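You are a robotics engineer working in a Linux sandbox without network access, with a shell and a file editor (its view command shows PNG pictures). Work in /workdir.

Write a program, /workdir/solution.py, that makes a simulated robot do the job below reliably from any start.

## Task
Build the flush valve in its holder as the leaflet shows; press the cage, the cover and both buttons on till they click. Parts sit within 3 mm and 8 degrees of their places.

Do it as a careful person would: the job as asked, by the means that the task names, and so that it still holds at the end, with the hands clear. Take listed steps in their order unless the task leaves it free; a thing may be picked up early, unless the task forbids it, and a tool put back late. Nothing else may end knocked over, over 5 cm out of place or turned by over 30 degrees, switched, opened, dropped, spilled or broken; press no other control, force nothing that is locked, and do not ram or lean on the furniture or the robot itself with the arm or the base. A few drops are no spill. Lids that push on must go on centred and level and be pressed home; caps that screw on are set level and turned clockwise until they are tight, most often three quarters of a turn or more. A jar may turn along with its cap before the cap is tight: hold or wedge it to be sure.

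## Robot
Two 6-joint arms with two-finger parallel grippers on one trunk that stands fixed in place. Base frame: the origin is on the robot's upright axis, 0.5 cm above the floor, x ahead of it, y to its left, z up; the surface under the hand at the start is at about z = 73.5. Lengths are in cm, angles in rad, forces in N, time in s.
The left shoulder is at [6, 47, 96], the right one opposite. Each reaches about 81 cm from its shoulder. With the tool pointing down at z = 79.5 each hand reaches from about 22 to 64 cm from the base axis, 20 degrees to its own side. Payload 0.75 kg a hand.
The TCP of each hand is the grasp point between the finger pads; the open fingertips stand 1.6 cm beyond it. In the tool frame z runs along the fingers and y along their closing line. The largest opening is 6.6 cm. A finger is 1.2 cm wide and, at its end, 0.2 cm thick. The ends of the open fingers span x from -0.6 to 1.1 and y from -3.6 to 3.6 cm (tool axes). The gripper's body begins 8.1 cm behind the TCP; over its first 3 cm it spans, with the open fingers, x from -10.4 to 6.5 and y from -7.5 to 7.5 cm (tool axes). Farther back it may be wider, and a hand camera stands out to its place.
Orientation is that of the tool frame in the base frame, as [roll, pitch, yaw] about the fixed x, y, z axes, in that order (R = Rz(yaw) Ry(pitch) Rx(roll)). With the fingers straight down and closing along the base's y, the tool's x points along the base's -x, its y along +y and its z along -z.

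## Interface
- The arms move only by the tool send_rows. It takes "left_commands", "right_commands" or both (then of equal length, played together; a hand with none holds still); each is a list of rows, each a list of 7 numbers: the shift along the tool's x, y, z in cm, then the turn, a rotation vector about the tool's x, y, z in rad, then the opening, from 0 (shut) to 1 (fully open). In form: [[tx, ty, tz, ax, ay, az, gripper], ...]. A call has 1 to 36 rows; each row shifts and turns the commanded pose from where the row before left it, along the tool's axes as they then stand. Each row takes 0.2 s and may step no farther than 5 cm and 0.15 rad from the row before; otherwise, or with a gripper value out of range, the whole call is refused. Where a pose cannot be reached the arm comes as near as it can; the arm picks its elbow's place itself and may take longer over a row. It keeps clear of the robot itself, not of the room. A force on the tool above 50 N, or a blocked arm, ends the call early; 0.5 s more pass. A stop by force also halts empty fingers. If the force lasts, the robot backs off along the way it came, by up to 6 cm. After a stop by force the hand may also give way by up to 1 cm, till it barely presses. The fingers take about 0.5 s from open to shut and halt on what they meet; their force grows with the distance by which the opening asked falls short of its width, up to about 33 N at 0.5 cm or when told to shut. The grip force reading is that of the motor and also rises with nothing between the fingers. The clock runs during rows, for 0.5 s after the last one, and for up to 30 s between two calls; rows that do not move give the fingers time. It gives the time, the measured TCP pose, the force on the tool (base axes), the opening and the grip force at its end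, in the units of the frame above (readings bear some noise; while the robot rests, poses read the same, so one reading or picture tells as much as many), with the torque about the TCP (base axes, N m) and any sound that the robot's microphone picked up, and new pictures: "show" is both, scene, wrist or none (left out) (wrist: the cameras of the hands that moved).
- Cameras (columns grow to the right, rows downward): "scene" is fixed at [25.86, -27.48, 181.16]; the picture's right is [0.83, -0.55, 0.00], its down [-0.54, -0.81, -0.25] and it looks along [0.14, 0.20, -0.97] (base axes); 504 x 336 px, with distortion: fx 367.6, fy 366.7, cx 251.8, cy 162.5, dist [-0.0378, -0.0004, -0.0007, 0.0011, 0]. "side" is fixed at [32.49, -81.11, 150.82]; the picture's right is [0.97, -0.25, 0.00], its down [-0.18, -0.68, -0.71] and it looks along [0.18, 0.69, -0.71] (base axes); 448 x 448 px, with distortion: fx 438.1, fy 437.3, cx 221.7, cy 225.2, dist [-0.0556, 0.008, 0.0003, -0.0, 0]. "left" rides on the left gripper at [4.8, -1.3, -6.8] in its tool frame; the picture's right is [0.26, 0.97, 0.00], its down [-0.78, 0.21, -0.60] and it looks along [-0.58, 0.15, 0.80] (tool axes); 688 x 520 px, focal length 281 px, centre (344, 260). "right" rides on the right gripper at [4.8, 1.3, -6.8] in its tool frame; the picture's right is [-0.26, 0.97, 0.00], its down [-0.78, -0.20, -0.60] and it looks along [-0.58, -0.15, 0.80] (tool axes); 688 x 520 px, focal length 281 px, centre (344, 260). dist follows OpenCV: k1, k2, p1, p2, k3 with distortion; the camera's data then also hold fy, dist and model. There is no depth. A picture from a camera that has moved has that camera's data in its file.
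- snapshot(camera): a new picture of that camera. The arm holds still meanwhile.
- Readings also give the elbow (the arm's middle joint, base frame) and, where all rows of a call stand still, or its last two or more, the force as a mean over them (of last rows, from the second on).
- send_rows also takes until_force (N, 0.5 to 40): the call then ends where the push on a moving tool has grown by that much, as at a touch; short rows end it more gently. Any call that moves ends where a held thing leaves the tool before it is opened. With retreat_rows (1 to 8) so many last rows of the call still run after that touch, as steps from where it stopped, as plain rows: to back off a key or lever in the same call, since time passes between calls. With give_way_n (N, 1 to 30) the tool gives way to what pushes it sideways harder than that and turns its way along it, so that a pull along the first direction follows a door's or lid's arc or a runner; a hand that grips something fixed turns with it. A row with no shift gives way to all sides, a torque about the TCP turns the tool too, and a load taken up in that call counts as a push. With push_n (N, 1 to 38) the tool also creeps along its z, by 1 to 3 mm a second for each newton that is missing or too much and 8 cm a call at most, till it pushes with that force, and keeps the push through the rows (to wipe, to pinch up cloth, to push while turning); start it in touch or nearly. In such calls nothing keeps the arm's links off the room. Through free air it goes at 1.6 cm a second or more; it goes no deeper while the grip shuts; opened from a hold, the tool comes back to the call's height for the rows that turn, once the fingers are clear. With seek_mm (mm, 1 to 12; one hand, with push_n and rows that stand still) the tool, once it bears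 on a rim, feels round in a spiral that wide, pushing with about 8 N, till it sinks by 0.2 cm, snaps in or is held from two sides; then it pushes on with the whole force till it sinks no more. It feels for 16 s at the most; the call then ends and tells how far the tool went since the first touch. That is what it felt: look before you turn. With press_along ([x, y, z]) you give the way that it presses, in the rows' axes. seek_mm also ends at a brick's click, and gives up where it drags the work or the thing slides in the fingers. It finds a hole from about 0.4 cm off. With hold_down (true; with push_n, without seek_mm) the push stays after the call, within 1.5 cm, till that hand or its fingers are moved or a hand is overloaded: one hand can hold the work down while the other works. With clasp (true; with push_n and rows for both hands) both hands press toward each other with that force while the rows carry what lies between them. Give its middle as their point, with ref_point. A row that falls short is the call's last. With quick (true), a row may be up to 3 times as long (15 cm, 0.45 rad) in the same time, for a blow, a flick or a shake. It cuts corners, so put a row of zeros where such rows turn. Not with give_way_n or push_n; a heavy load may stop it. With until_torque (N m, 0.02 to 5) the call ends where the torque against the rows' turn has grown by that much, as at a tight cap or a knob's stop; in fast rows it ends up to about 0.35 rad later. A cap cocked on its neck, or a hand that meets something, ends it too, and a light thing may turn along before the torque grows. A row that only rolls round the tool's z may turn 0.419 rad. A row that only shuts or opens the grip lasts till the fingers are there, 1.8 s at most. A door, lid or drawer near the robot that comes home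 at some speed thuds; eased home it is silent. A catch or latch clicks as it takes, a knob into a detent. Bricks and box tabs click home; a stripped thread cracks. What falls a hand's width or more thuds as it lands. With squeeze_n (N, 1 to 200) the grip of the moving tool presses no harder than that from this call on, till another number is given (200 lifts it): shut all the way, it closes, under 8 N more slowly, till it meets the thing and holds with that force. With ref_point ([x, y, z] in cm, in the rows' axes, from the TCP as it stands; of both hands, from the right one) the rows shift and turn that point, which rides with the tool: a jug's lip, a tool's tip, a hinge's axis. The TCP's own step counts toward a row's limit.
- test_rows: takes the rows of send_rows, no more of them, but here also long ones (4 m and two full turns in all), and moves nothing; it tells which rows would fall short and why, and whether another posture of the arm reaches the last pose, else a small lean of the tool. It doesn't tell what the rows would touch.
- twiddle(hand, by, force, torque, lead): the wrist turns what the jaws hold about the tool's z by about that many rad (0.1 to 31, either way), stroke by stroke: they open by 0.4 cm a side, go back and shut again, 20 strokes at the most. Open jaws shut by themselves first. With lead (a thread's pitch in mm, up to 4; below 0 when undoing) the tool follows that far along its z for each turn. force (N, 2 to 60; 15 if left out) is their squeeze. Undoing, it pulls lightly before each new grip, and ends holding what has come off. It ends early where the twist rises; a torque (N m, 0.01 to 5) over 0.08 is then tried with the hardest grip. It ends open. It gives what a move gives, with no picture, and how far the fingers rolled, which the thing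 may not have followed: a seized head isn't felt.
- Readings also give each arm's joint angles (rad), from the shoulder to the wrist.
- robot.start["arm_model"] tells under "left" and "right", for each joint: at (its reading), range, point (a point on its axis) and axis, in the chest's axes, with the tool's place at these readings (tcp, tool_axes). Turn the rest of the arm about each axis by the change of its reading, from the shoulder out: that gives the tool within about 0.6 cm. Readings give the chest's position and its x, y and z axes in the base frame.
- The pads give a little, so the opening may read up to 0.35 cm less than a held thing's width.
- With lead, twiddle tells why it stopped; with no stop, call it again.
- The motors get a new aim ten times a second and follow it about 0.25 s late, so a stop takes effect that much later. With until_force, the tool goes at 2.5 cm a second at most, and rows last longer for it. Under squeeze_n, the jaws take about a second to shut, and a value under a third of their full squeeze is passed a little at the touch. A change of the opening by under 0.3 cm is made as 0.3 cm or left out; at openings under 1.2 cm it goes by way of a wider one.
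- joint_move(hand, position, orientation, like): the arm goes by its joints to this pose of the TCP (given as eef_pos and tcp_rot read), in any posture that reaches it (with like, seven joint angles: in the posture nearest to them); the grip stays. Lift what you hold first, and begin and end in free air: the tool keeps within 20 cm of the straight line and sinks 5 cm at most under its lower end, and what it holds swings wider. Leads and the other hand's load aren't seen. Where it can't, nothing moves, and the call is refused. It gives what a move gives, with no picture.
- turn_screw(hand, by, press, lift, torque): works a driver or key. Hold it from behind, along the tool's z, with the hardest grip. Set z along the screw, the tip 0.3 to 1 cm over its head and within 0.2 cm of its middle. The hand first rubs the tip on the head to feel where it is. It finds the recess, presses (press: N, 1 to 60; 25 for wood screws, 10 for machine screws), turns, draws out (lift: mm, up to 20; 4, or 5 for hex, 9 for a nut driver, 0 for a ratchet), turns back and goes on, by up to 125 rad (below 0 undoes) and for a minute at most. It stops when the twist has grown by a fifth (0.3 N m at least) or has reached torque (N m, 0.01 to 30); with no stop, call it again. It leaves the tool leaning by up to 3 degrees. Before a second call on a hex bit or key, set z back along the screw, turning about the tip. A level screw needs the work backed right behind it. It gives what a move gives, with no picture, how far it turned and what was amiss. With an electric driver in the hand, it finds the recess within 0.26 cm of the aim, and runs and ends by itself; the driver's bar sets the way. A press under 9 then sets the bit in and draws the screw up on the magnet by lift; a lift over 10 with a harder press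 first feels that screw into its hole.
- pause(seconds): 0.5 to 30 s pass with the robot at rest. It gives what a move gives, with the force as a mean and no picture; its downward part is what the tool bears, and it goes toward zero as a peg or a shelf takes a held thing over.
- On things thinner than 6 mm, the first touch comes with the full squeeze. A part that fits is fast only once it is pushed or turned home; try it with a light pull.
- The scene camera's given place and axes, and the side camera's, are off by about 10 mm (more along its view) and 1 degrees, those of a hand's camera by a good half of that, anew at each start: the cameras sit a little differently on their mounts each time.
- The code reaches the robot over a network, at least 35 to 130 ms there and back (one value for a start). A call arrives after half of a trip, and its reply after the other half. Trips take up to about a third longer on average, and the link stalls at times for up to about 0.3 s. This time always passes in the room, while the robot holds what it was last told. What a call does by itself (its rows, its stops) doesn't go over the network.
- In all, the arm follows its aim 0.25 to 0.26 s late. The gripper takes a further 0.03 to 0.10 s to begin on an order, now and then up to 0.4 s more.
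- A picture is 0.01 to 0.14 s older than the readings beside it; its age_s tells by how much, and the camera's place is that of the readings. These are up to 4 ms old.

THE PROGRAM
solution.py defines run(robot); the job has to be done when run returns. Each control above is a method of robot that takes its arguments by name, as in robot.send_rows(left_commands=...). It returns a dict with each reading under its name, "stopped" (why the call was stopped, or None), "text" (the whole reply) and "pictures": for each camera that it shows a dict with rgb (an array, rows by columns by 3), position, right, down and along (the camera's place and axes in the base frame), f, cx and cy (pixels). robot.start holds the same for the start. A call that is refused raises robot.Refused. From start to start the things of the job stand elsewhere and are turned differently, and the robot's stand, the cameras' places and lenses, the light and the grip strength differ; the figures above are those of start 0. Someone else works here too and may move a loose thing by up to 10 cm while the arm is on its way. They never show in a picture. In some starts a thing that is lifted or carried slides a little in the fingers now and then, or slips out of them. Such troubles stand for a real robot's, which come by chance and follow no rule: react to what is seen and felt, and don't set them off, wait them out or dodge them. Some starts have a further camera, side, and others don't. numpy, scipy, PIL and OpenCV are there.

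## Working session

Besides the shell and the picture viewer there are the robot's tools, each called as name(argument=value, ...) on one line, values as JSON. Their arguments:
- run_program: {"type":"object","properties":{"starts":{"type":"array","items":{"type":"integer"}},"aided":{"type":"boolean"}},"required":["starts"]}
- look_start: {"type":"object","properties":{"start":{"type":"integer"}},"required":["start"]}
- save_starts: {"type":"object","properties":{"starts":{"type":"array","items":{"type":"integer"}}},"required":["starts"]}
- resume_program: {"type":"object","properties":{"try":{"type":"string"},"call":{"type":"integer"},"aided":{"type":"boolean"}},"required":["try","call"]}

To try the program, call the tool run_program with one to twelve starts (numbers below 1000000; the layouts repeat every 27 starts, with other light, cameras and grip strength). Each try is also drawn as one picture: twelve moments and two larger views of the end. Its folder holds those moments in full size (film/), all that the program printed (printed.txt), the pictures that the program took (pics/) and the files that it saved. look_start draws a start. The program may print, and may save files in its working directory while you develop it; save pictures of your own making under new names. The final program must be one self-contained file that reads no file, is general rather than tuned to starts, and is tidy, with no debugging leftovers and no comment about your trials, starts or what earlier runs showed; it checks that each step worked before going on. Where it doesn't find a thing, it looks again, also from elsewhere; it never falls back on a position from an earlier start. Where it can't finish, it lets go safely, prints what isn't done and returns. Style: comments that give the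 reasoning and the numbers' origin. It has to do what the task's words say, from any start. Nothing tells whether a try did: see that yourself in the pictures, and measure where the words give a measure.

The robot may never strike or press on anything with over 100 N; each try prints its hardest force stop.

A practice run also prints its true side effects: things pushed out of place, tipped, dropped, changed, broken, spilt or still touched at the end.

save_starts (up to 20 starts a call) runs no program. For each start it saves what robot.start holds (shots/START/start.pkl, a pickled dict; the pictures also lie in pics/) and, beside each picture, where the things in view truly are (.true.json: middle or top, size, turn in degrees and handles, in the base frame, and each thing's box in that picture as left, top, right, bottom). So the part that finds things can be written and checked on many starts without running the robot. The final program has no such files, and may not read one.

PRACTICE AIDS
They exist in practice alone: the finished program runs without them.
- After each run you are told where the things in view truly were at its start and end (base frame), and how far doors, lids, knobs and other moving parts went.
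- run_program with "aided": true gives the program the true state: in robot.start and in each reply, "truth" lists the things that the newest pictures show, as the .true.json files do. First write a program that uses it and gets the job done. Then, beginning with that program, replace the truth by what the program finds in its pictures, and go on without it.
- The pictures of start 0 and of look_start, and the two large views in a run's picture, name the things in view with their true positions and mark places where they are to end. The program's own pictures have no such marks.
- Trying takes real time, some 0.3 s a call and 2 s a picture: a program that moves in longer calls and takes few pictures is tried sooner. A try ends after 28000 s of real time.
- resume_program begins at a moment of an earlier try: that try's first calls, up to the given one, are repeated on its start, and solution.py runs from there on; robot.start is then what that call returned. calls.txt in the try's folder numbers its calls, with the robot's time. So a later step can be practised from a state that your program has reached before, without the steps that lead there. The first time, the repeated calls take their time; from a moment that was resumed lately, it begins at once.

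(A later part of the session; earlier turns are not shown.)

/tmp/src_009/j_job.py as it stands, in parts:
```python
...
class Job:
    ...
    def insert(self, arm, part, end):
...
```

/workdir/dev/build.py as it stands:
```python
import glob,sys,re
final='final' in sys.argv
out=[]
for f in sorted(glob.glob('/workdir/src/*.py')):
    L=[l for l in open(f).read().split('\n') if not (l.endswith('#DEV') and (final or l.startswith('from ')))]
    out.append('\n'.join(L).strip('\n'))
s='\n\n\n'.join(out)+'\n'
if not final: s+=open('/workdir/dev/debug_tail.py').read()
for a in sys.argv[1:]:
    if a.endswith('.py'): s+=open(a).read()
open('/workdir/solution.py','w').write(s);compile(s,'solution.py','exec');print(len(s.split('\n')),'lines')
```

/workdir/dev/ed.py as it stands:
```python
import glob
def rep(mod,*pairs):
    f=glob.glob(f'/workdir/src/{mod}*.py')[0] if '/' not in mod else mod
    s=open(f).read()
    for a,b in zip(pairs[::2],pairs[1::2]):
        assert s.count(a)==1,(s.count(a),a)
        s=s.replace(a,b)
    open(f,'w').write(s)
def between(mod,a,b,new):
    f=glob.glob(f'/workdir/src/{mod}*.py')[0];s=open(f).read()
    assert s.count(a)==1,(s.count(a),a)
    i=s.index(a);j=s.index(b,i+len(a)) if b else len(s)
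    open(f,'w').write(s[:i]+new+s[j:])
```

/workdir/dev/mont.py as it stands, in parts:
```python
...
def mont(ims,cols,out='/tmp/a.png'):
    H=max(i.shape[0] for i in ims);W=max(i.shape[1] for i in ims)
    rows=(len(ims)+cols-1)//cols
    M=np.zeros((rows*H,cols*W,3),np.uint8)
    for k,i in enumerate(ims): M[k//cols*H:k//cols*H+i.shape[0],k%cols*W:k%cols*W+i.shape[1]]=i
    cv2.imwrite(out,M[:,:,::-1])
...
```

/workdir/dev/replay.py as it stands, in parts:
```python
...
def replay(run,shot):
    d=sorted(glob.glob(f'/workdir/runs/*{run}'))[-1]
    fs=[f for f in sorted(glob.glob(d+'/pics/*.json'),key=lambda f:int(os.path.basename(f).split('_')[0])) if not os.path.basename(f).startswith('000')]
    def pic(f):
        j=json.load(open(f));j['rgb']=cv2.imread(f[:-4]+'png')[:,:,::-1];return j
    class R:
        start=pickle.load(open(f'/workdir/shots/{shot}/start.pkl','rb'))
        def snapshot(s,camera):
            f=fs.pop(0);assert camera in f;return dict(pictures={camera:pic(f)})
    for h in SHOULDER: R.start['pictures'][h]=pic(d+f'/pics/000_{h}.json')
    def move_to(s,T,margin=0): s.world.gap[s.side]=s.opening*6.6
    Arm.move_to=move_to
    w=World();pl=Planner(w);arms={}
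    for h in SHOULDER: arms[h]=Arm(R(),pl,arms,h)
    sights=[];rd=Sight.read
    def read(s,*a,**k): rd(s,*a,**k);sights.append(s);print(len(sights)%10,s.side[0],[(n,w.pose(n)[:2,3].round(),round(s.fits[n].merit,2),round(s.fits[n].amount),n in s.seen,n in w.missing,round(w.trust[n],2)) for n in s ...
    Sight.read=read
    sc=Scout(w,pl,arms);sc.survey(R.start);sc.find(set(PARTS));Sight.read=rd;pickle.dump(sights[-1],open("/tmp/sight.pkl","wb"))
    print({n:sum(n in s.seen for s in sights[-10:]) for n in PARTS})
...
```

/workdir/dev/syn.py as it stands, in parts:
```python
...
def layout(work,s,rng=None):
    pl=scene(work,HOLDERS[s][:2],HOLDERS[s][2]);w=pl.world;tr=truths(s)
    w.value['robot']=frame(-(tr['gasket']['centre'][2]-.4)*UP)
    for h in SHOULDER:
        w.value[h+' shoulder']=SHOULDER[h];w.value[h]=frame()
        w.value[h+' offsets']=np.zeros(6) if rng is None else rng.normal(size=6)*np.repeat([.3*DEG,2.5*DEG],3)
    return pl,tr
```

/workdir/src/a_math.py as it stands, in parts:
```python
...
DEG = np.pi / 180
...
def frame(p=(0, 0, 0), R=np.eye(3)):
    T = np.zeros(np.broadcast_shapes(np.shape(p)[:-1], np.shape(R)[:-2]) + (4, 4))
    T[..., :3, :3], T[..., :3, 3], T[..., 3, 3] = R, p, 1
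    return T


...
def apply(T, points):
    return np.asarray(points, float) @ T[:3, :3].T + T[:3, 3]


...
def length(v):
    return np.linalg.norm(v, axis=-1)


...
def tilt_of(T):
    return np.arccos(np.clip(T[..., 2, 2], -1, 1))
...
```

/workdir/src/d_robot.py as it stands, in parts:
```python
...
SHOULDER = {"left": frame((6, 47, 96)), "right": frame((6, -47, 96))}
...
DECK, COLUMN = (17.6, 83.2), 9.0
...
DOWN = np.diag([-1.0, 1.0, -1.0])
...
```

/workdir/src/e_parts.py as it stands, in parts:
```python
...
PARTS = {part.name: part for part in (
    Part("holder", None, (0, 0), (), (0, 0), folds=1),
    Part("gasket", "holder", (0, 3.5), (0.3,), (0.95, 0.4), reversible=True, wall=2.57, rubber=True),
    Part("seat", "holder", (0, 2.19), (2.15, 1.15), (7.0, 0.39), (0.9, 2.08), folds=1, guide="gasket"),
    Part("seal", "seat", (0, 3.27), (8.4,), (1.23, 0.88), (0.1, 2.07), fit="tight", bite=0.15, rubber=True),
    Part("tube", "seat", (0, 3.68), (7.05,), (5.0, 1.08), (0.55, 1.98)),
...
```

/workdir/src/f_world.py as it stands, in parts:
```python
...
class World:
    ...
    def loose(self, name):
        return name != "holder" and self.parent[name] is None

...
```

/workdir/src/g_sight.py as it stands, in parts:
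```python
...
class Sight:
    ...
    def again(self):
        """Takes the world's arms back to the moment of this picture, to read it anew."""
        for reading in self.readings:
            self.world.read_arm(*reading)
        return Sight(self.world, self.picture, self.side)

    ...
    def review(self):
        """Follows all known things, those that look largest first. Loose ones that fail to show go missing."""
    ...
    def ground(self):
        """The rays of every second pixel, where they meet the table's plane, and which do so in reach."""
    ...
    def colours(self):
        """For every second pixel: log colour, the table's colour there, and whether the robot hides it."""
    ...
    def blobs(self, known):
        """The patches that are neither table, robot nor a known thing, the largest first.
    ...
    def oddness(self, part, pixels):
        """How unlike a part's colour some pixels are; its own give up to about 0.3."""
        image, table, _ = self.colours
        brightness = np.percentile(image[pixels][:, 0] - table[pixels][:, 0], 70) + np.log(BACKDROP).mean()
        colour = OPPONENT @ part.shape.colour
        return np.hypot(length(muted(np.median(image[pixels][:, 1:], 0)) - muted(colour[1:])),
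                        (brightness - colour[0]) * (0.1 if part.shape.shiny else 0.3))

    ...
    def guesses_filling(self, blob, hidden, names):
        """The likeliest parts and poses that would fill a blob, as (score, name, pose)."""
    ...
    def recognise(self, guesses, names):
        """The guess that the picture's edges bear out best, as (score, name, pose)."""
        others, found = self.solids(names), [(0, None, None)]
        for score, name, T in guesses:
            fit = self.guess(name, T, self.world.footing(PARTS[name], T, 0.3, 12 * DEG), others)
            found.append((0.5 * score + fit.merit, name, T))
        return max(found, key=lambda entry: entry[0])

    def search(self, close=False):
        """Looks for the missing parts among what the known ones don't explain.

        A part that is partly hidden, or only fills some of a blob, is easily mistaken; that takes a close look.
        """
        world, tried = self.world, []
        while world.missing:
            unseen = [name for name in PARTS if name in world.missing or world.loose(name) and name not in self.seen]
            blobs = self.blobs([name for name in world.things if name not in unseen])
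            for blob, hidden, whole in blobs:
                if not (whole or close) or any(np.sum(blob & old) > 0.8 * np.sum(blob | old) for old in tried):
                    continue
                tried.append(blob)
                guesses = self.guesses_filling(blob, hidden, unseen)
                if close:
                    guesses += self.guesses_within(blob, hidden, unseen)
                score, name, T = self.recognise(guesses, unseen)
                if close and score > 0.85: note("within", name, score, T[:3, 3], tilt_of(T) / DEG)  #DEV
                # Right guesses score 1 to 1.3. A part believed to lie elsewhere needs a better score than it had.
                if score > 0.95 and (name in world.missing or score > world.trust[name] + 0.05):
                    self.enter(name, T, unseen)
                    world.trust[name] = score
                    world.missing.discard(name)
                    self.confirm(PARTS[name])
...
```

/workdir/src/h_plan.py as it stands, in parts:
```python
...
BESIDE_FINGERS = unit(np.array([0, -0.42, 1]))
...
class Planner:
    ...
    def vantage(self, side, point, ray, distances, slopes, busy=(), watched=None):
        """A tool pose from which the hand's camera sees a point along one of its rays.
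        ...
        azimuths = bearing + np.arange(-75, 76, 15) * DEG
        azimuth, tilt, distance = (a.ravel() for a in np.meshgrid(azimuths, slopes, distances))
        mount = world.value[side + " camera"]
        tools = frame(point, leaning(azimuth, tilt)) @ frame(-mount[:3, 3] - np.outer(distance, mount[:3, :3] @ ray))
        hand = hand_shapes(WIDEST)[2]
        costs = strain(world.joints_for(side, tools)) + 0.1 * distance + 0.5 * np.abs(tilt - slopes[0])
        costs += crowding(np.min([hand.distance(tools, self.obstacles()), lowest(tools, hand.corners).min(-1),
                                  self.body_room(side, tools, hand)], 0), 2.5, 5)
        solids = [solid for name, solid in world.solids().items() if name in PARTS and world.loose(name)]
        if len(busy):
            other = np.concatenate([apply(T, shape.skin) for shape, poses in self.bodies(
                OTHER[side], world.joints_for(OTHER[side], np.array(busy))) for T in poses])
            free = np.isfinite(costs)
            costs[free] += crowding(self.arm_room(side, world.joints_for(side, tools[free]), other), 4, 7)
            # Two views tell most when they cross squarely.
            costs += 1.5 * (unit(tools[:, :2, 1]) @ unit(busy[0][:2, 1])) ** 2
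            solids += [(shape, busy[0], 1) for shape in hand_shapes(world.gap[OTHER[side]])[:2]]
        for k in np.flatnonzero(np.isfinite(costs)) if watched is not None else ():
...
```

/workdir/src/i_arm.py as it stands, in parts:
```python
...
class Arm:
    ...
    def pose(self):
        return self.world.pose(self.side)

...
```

View /tmp/a.png

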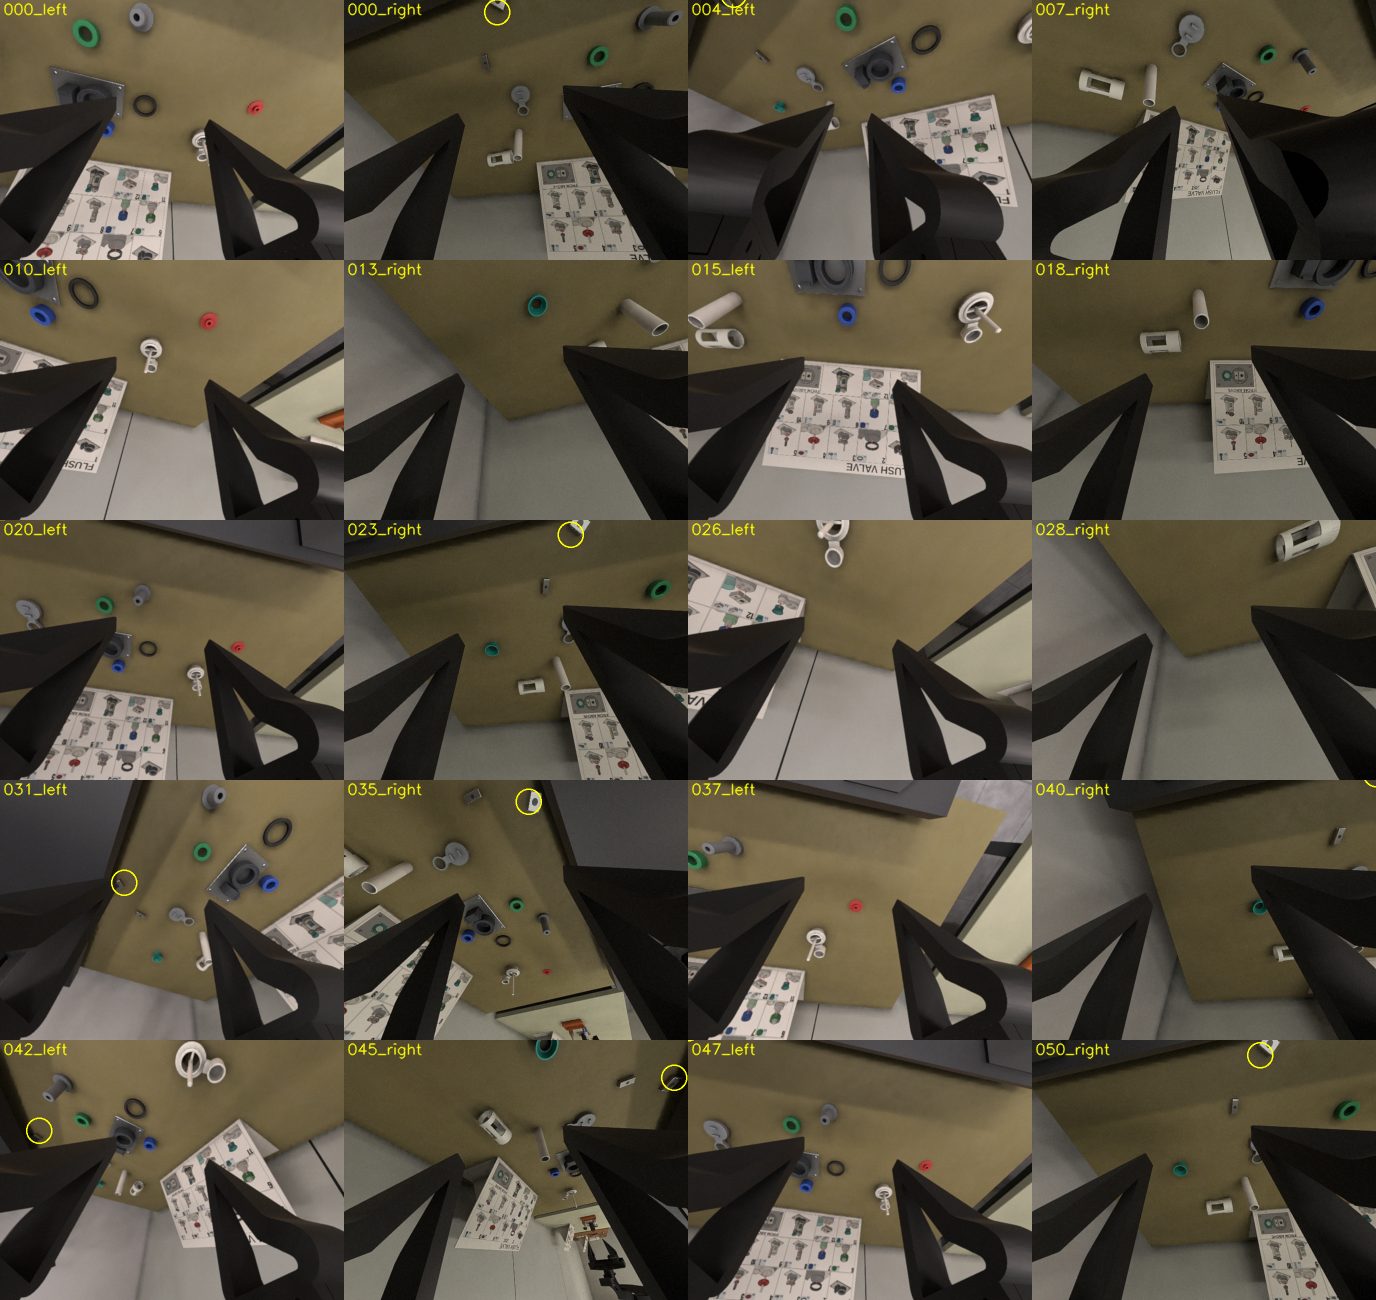

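```bash
cd /workdir && sed -i 's|pickle.dump(sights\[-1\],open("/tmp/sight.pkl","wb"))|pickle.dump(sights,open("/tmp/sights.pkl","wb"))|' dev/replay.py && dev/py dev/replay.py 036_start14 14 >/dev/null 2>&1; cat > /tmp/m.py <<'E'
from u import *
import builtins; builtins.note=print
S=pickle.load(open('/tmp/sights.pkl','rb'));print(len(S))
ims=[]
for k in (32,33,len(S)-1):
    s=S[k].again();w=s.world
    w.missing.add('big button');w.value.pop('big button',None)
    s.review()
    known=[n for n in w.things]
    B=s.blobs(known)
    im=s.picture.rgb[::2,::2].copy()
    m=im.copy();m[s.covered]=(255,255,255);m[s.backdrop]=(0,0,255);m[s.colours[2]]=(80,0,0)
    for b,h,whole in B:
        m[b]=(0,255,0) if whole else (255,255,0)
        g=s.guesses_filling(b,h,['big button'])
        print(k,np.median(s.ground[1][b],0),b.sum(),whole,round(s.oddness(PARTS['big button'],b),2),[round(x[0],2) for x in g][:3],s.recognise(g,['big button'])[0])
    ims+=[cv2.resize(im,None,fx=2,fy=2),cv2.resize(m,None,fx=2,fy=2,interpolation=cv2.INTER_NEAREST)]
mont([cv2.resize(i,None,fx=.75,fy=.75) for i in ims],2)
E
dev/py /tmp/m.py
```

```text
47
32 [ 20.33 -10.59   0.  ] 22 False 0.05 [] 0
33 [ 19.25 -10.35   0.  ] 282 False 0.09 [np.float64(0.68), np.float64(0.67), np.float64(0.64)] 1.1573185743008425
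46 [22.76  5.07  0.  ] 1474 False 0.05 [] 0
46 [ 72.52 -11.02   0.  ] 36 False 0.08 [np.float64(0.66), np.float64(0.61), np.float64(0.6)] 0.9884245256523747
```

View /tmp/a.png

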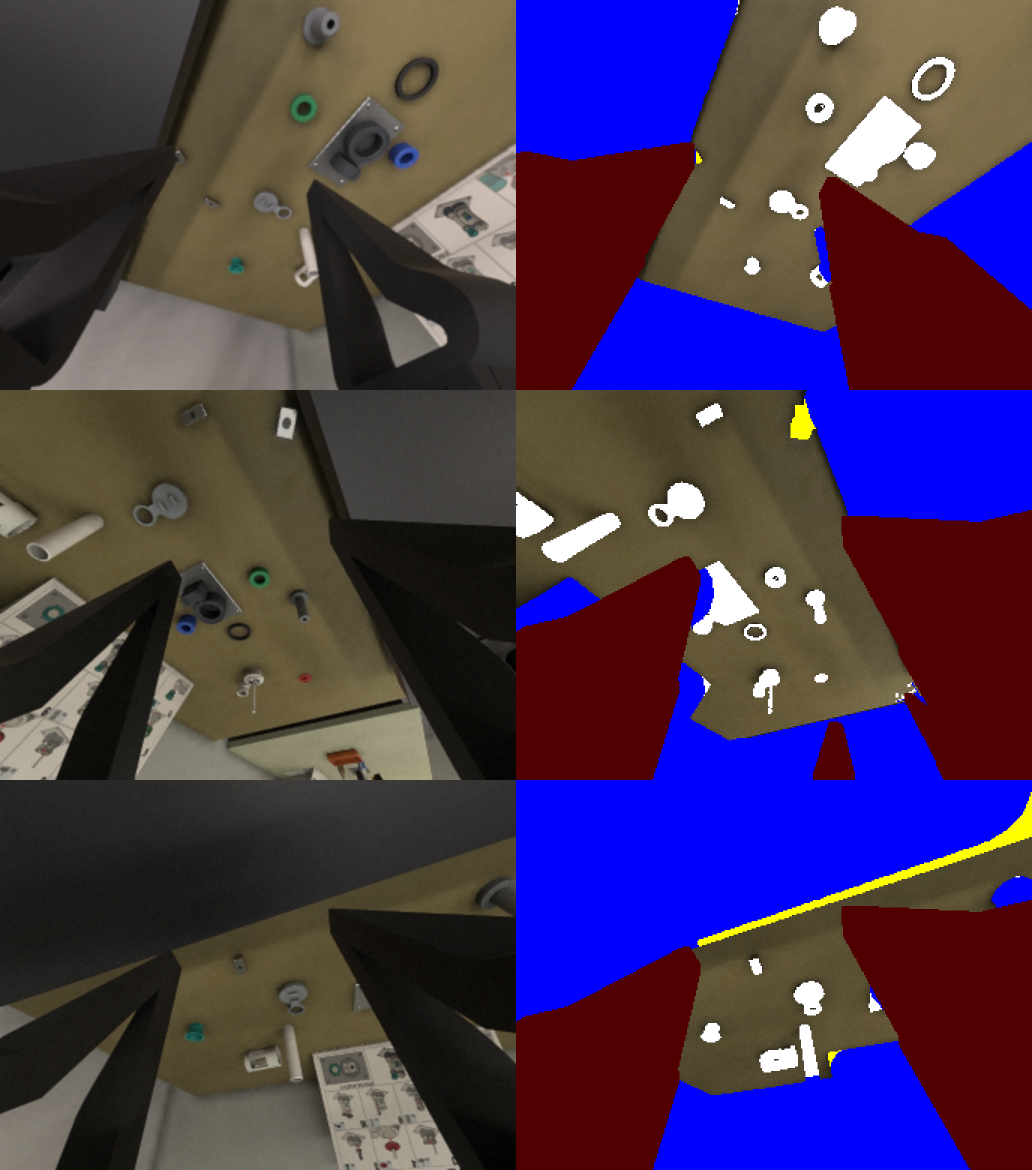

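```bash
cd /workdir && cp -r src bak/src_038 && cat > /tmp/e.py <<'E'
from ed import *
rep('h_plan',
"""        solids = [solid for name, solid in world.solids().items() if name in PARTS and world.loose(name)]
""",
"""        # The line of sight should pass 2 cm before the deck's edge.
        eyes, edge = (tools @ mount)[:, :3, 3], apply(world.pose("robot"), np.insert(DECK, 1, 0))
        passes = point[0] + (eyes - point)[:, 0] * max(edge[2] - point[2], 0) / np.maximum((eyes - point)[:, 2], 1)
        costs += np.maximum(edge[0] + 2 - passes, 0)
        solids = [solid for name, solid in world.solids().items() if name in PARTS and world.loose(name)]
""")
rep('g_sight',
"""        world, tried = self.world, []
        while world.missing:""",
"""        world, tried, eye = self.world, [], self.world.pose(self.camera)[:3, 3]
        while world.missing:""",
"""                if not (whole or close) or any(np.sum(blob & old) > 0.8 * np.sum(blob | old) for old in tried):
                    continue
                tried.append(blob)
                guesses = self.guesses_filling(blob, hidden, unseen)
                if close:
""",
"""                # Close looks are taken from up to 34 cm; what they show farther off is no clearer than before.
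                near = close and np.median(length(self.ground[1][blob] - eye)) < 42
                if not (whole or near) or any(np.sum(blob & old) > 0.8 * np.sum(blob | old) for old in tried):
                    continue
                tried.append(blob)
                guesses = self.guesses_filling(blob, hidden, unseen)
                if near:
""")
E
dev/py /tmp/e.py; grep -n "vantage" src/*.py; cat > /tmp/m.py <<'E'
from syn import *
from j_scout import *
pl,tr=layout('gasket',14)
w=pl.world
for p in [(19.6,-10.5),(19,0),(19,-25),(19,20),(20,38),(22,-10),(25,-10),(30,-10),(21,-45)]:
  for dist in (28,20):
    out=[]
    for side in SHOULDER:
        T=pl.vantage(side,np.array([*p,0.]),BESIDE_FINGERS,(dist,dist+6),(10,0,20,30))
        if T is None: out.append(None);continue
        e=(T@w.value[side+' camera'])[:3,3]
        out.append((e.round(),round(p[0]+(e[0]-p[0])*9.5/e[2],1),round(tilt_of(T@frame(R=DOWN))/DEG)))
    print(p,dist,out)
E
dev/py /tmp/m.py
```

```text
src/h_plan.py:294:    def vantage(self, side, point, ray, distances, slopes, busy=(), watched=None):
src/j_scout.py:47:            T = self.planner.vantage(side, point * (1, 1, 0), BESIDE_FINGERS, (distance, distance + 6), (10, 0, 20, 30))
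src/k_fit.py:104:        post = arm.planner.vantage(watcher.side, focus, UP, (16, 19, 22, 26, 31, 37), (30, 40, 20, 10),
src/l_job.py:158:            post = self.planner.vantage(arm.side, point, BESIDE_FINGERS, (20, 24), (30, 20, 40))
(19.6, -10.5) 28 [(array([24.,  0., 26.]), np.float64(21.2), 10), (array([ 20., -22.,  26.]), np.float64(19.7), 10)]
(19.6, -10.5) 20 [(array([31., -3., 14.]), np.float64(27.3), 30), (array([ 30., -19.,  15.]), np.float64(26.5), 30)]
(19, 0) 28 [(array([28.,  7., 26.]), np.float64(22.3), 10), (array([ 23., -10.,  26.]), np.float64(20.5), 10)]
(19, 0) 20 [(array([30.,  8., 14.]), np.float64(26.5), 30), (array([30., -8., 15.]), np.float64(26.4), 30)]
(19, -25) 28 [(array([24., -6., 20.]), np.float64(21.3), 30), (array([ 23., -35.,  26.]), np.float64(20.5), 10)]
(19, -25) 20 [(array([23., -7., 19.]), np.float64(21.3), 30), (array([ 23., -35.,  24.]), np.float64(20.5), 10)]
(19, 20) 28 [(array([26., 29., 26.]), np.float64(21.8), 10), (array([24.,  1., 20.]), np.float64(21.2), 30)]
(19, 20) 20 [(array([26., 28., 24.]), np.float64(21.8), 10), (array([23.,  3., 19.]), np.float64(21.2), 30)]
(20, 38) 28 [(array([24., 57., 20.]), np.float64(22.0), 30), None]
(20, 38) 20 [(array([ 8., 25., 19.]), np.float64(13.8), 30), None]
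(22, -10) 28 [(array([26.,  1., 26.]), np.float64(23.5), 10), (array([ 16., -20.,  26.]), np.float64(19.8), 10)]
(22, -10) 20 [(array([31.,  1., 14.]), np.float64(27.8), 30), (array([ 32., -19.,  15.]), np.float64(28.6), 30)]
(25, -10) 28 [(array([25.,  2., 26.]), np.float64(25.2), 10), (array([14., -6., 26.]), np.float64(21.1), 10)]
(25, -10) 20 [(array([29.,  1., 17.]), np.float64(27.2), 20), (array([ 30., -16.,  18.]), np.float64(27.6), 10)]
(30, -10) 28 [(array([27.,  1., 26.]), np.float64(28.7), 10), (array([20., -5., 26.]), np.float64(26.3), 10)]
(30, -10) 20 [(array([26., -3., 18.]), np.float64(27.7), 10), (array([23., -6., 18.]), np.float64(26.3), 10)]
(21, -45) 28 [None, (array([ 16., -68.,  25.]), np.float64(19.1), 30)]
(21, -45) 20 [None, None]
```

```bash
cd /workdir && cat > /tmp/e.py <<'E'
from ed import *
rep('h_plan',
"""        eyes, edge = (tools @ mount)[:, :3, 3], apply(world.pose("robot"), np.insert(DECK, 1, 0))
        passes = point[0] + (eyes - point)[:, 0] * max(edge[2] - point[2], 0) / np.maximum((eyes - point)[:, 2], 1)
        costs += np.maximum(edge[0] + 2 - passes, 0)
""",
"""        lines, edge = (tools @ mount)[:, :3, 3] - point, apply(world.pose("robot"), np.insert(DECK, 1, 0)) - point
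        costs += np.maximum(edge[0] + 2 - lines[:, 0] * np.clip(edge[2] / np.maximum(lines[:, 2], 1), 0, 1), 0)
""")
E
dev/py /tmp/e.py; dev/py /tmp/m.py | head -4; python3 dev/build.py && python3 dev/lint.py
```

```text
(19.6, -10.5) 28 [(array([24.,  0., 26.]), np.float64(21.2), 10), (array([ 20., -22.,  26.]), np.float64(19.7), 10)]
(19.6, -10.5) 20 [(array([31., -3., 14.]), np.float64(27.3), 30), (array([ 30., -19.,  15.]), np.float64(26.5), 30)]
(19, 0) 28 [(array([28.,  7., 26.]), np.float64(22.3), 10), (array([ 23., -10.,  26.]), np.float64(20.5), 10)]
(19, 0) 20 [(array([30.,  8., 14.]), np.float64(26.5), 30), (array([30., -8., 15.]), np.float64(26.4), 30)]
2578 lines
unused global os
unused global sys
longest [116, 116, 116, 117, 117, 117, 117, 117, 118, 118, 118, 118, 119, 119, 120, 120, 120, 122, 128, 128, 137, 140, 154, 166, 170, 180, 197, 214, 232, 239]
128 def note(*a): print(*[np.round(x, 2) if isinstance(x, (float, np.floating, np.ndarray)) else x for x in a])  #DEV
1087             note("confirm", name, tilt_of(T) / DEG, score((part, T)), kind.name, tilt_of(pose) / DEG, score((kind, pose)))  #DEV
1274                 if close and score > 0.85: note("within", name, score, T[:3, 3], tilt_of(T) / DEG)  #DEV
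1482         note("plan", part.name, side, "askew", k, AZIMUTHS[tuple(grip)] / DEG, "tilt", TILTS[tuple(grip)] / DEG, costs.min((1, 2, 3)))  #DEV
1545         note("plan", part.name, sides[first[0]], "tilt", round(TILTS[first[1:]] / DEG), "stops", depth, "costs", start[first], layers[depth][first])  #DEV
1556         note("plan press", part.name, side, TILTS[tuple(grip)] / DEG, costs.min((1, 2)))  #DEV
1659         if room.min() < 1.5: note("travel room", room.min(), room[0], room[-1])  #DEV
1786                 note("   aim", unexplained / DEG)  #DEV
1816         note("   settle", _, miss * 10, offset(self.pose, T)[3:] / DEG, "drift", self.drift / DEG)  #DEV
1872             note("refit in hand", fit.support, fit.surprise)  #DEV
1875         change = offset(before, world.value[name]) / np.repeat([.1, DEG], 3)  #DEV
1876         if np.abs(change).max() > 1.2: note("in hand change", change, self.gap)  #DEV
2002         note("spun", name, offset(poses[0], poses[merits.argmax()])[2::3], merits[0], merits.max())  #DEV
2057         e0 = self.error  #DEV
2064         note("error", *(e / np.repeat([.1, DEG], 3) for e in (e0, self.error)))  #DEV
2108             note("sink", round(push), self.error / np.repeat([.1, DEG], 3), arm.reply[arm.side + "_force"], arm.gap)  #DEV
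2270             note("moved", part.name in world.missing, change)  #DEV
2293         note("gap", arm.gap, "expected", width, arm.reply[arm.side + "_gripper_force"])  #DEV
2349                 note("choose", merits.max(1) * 10)  #DEV
2360         note("placed", np.array([s.fits[name].merit * 10 for s in sights]), misfit(world, part) / np.repeat([.1, DEG], 3))  #DEV
2436                 note("== early", part.name)  #DEV
2442                 if not isinstance(setback, Setback): note(traceback.format_exc())  #DEV
2443                 note("SETBACK", part.name, setback)  #DEV
2449         note("==", part.name)  #DEV
2470                 if not isinstance(setback, Setback): note(traceback.format_exc())  #DEV
2471                 note("SETBACK", part.name, setback)  #DEV
2482             note("inspect", name, np.array([fit.merit * 10 for fit in fits]), misfit(world, PARTS[name]) / np.repeat([.1, DEG], 3))  #DEV
2529 import pickle, time, traceback, os, sys
2532 STATE = dict(calls=0, t=0.0, pics=0, truth={})
2534 def note(*a):
2543             for t in r.get('truth', []): STATE['truth'][t['name']] = t
2544             extra = {n: v for n, v in r.items() if v and not n.startswith(('left', 'right', 'chest')) and n not in ('text', 'time_s', 'truth', 'pictures', 'taken', 'stops so far')}
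2545             if extra: note('   !!', extra)
2559     SIGHTS.append(dict(n=n, call=STATE['calls'], camera=self.camera, f=self.picture.f, centre=self.picture.centre, before=before, after=after, truth=dict(STATE['truth']),
2561     note(f'   #{n}', self.camera[0], len(self.seen), ' '.join(f"{k}:{f.support:.2f}/{f.surprise:.1f}" for k, f in self.fits.items() if f.support and f.amount > 30 and (f.merit < .4 or f.surprise > 4.5 or self.world.parent[k] in SHOULDER)))
2565     if m - self.world.missing: note('   found', [(n, round(float(self.world.trust[n]), 2)) for n in m - self.world.missing], 'missing', len(self.world.missing) if len(self.world.missing) > 3 else self.world.missing, time.time() - t)
2572         note(traceback.format_exc()); print(traceback.format_exc()[-600:])
2573     note('sim', STATE['t'], 'real', time.time() - T0, 'pictures', len(SIGHTS))
2575     open('log.txt', 'w').write('\n'.join(LOG) + '\n')
2576     pickle.dump((SIGHTS, CALLS), open('log.pkl', 'wb'))
```

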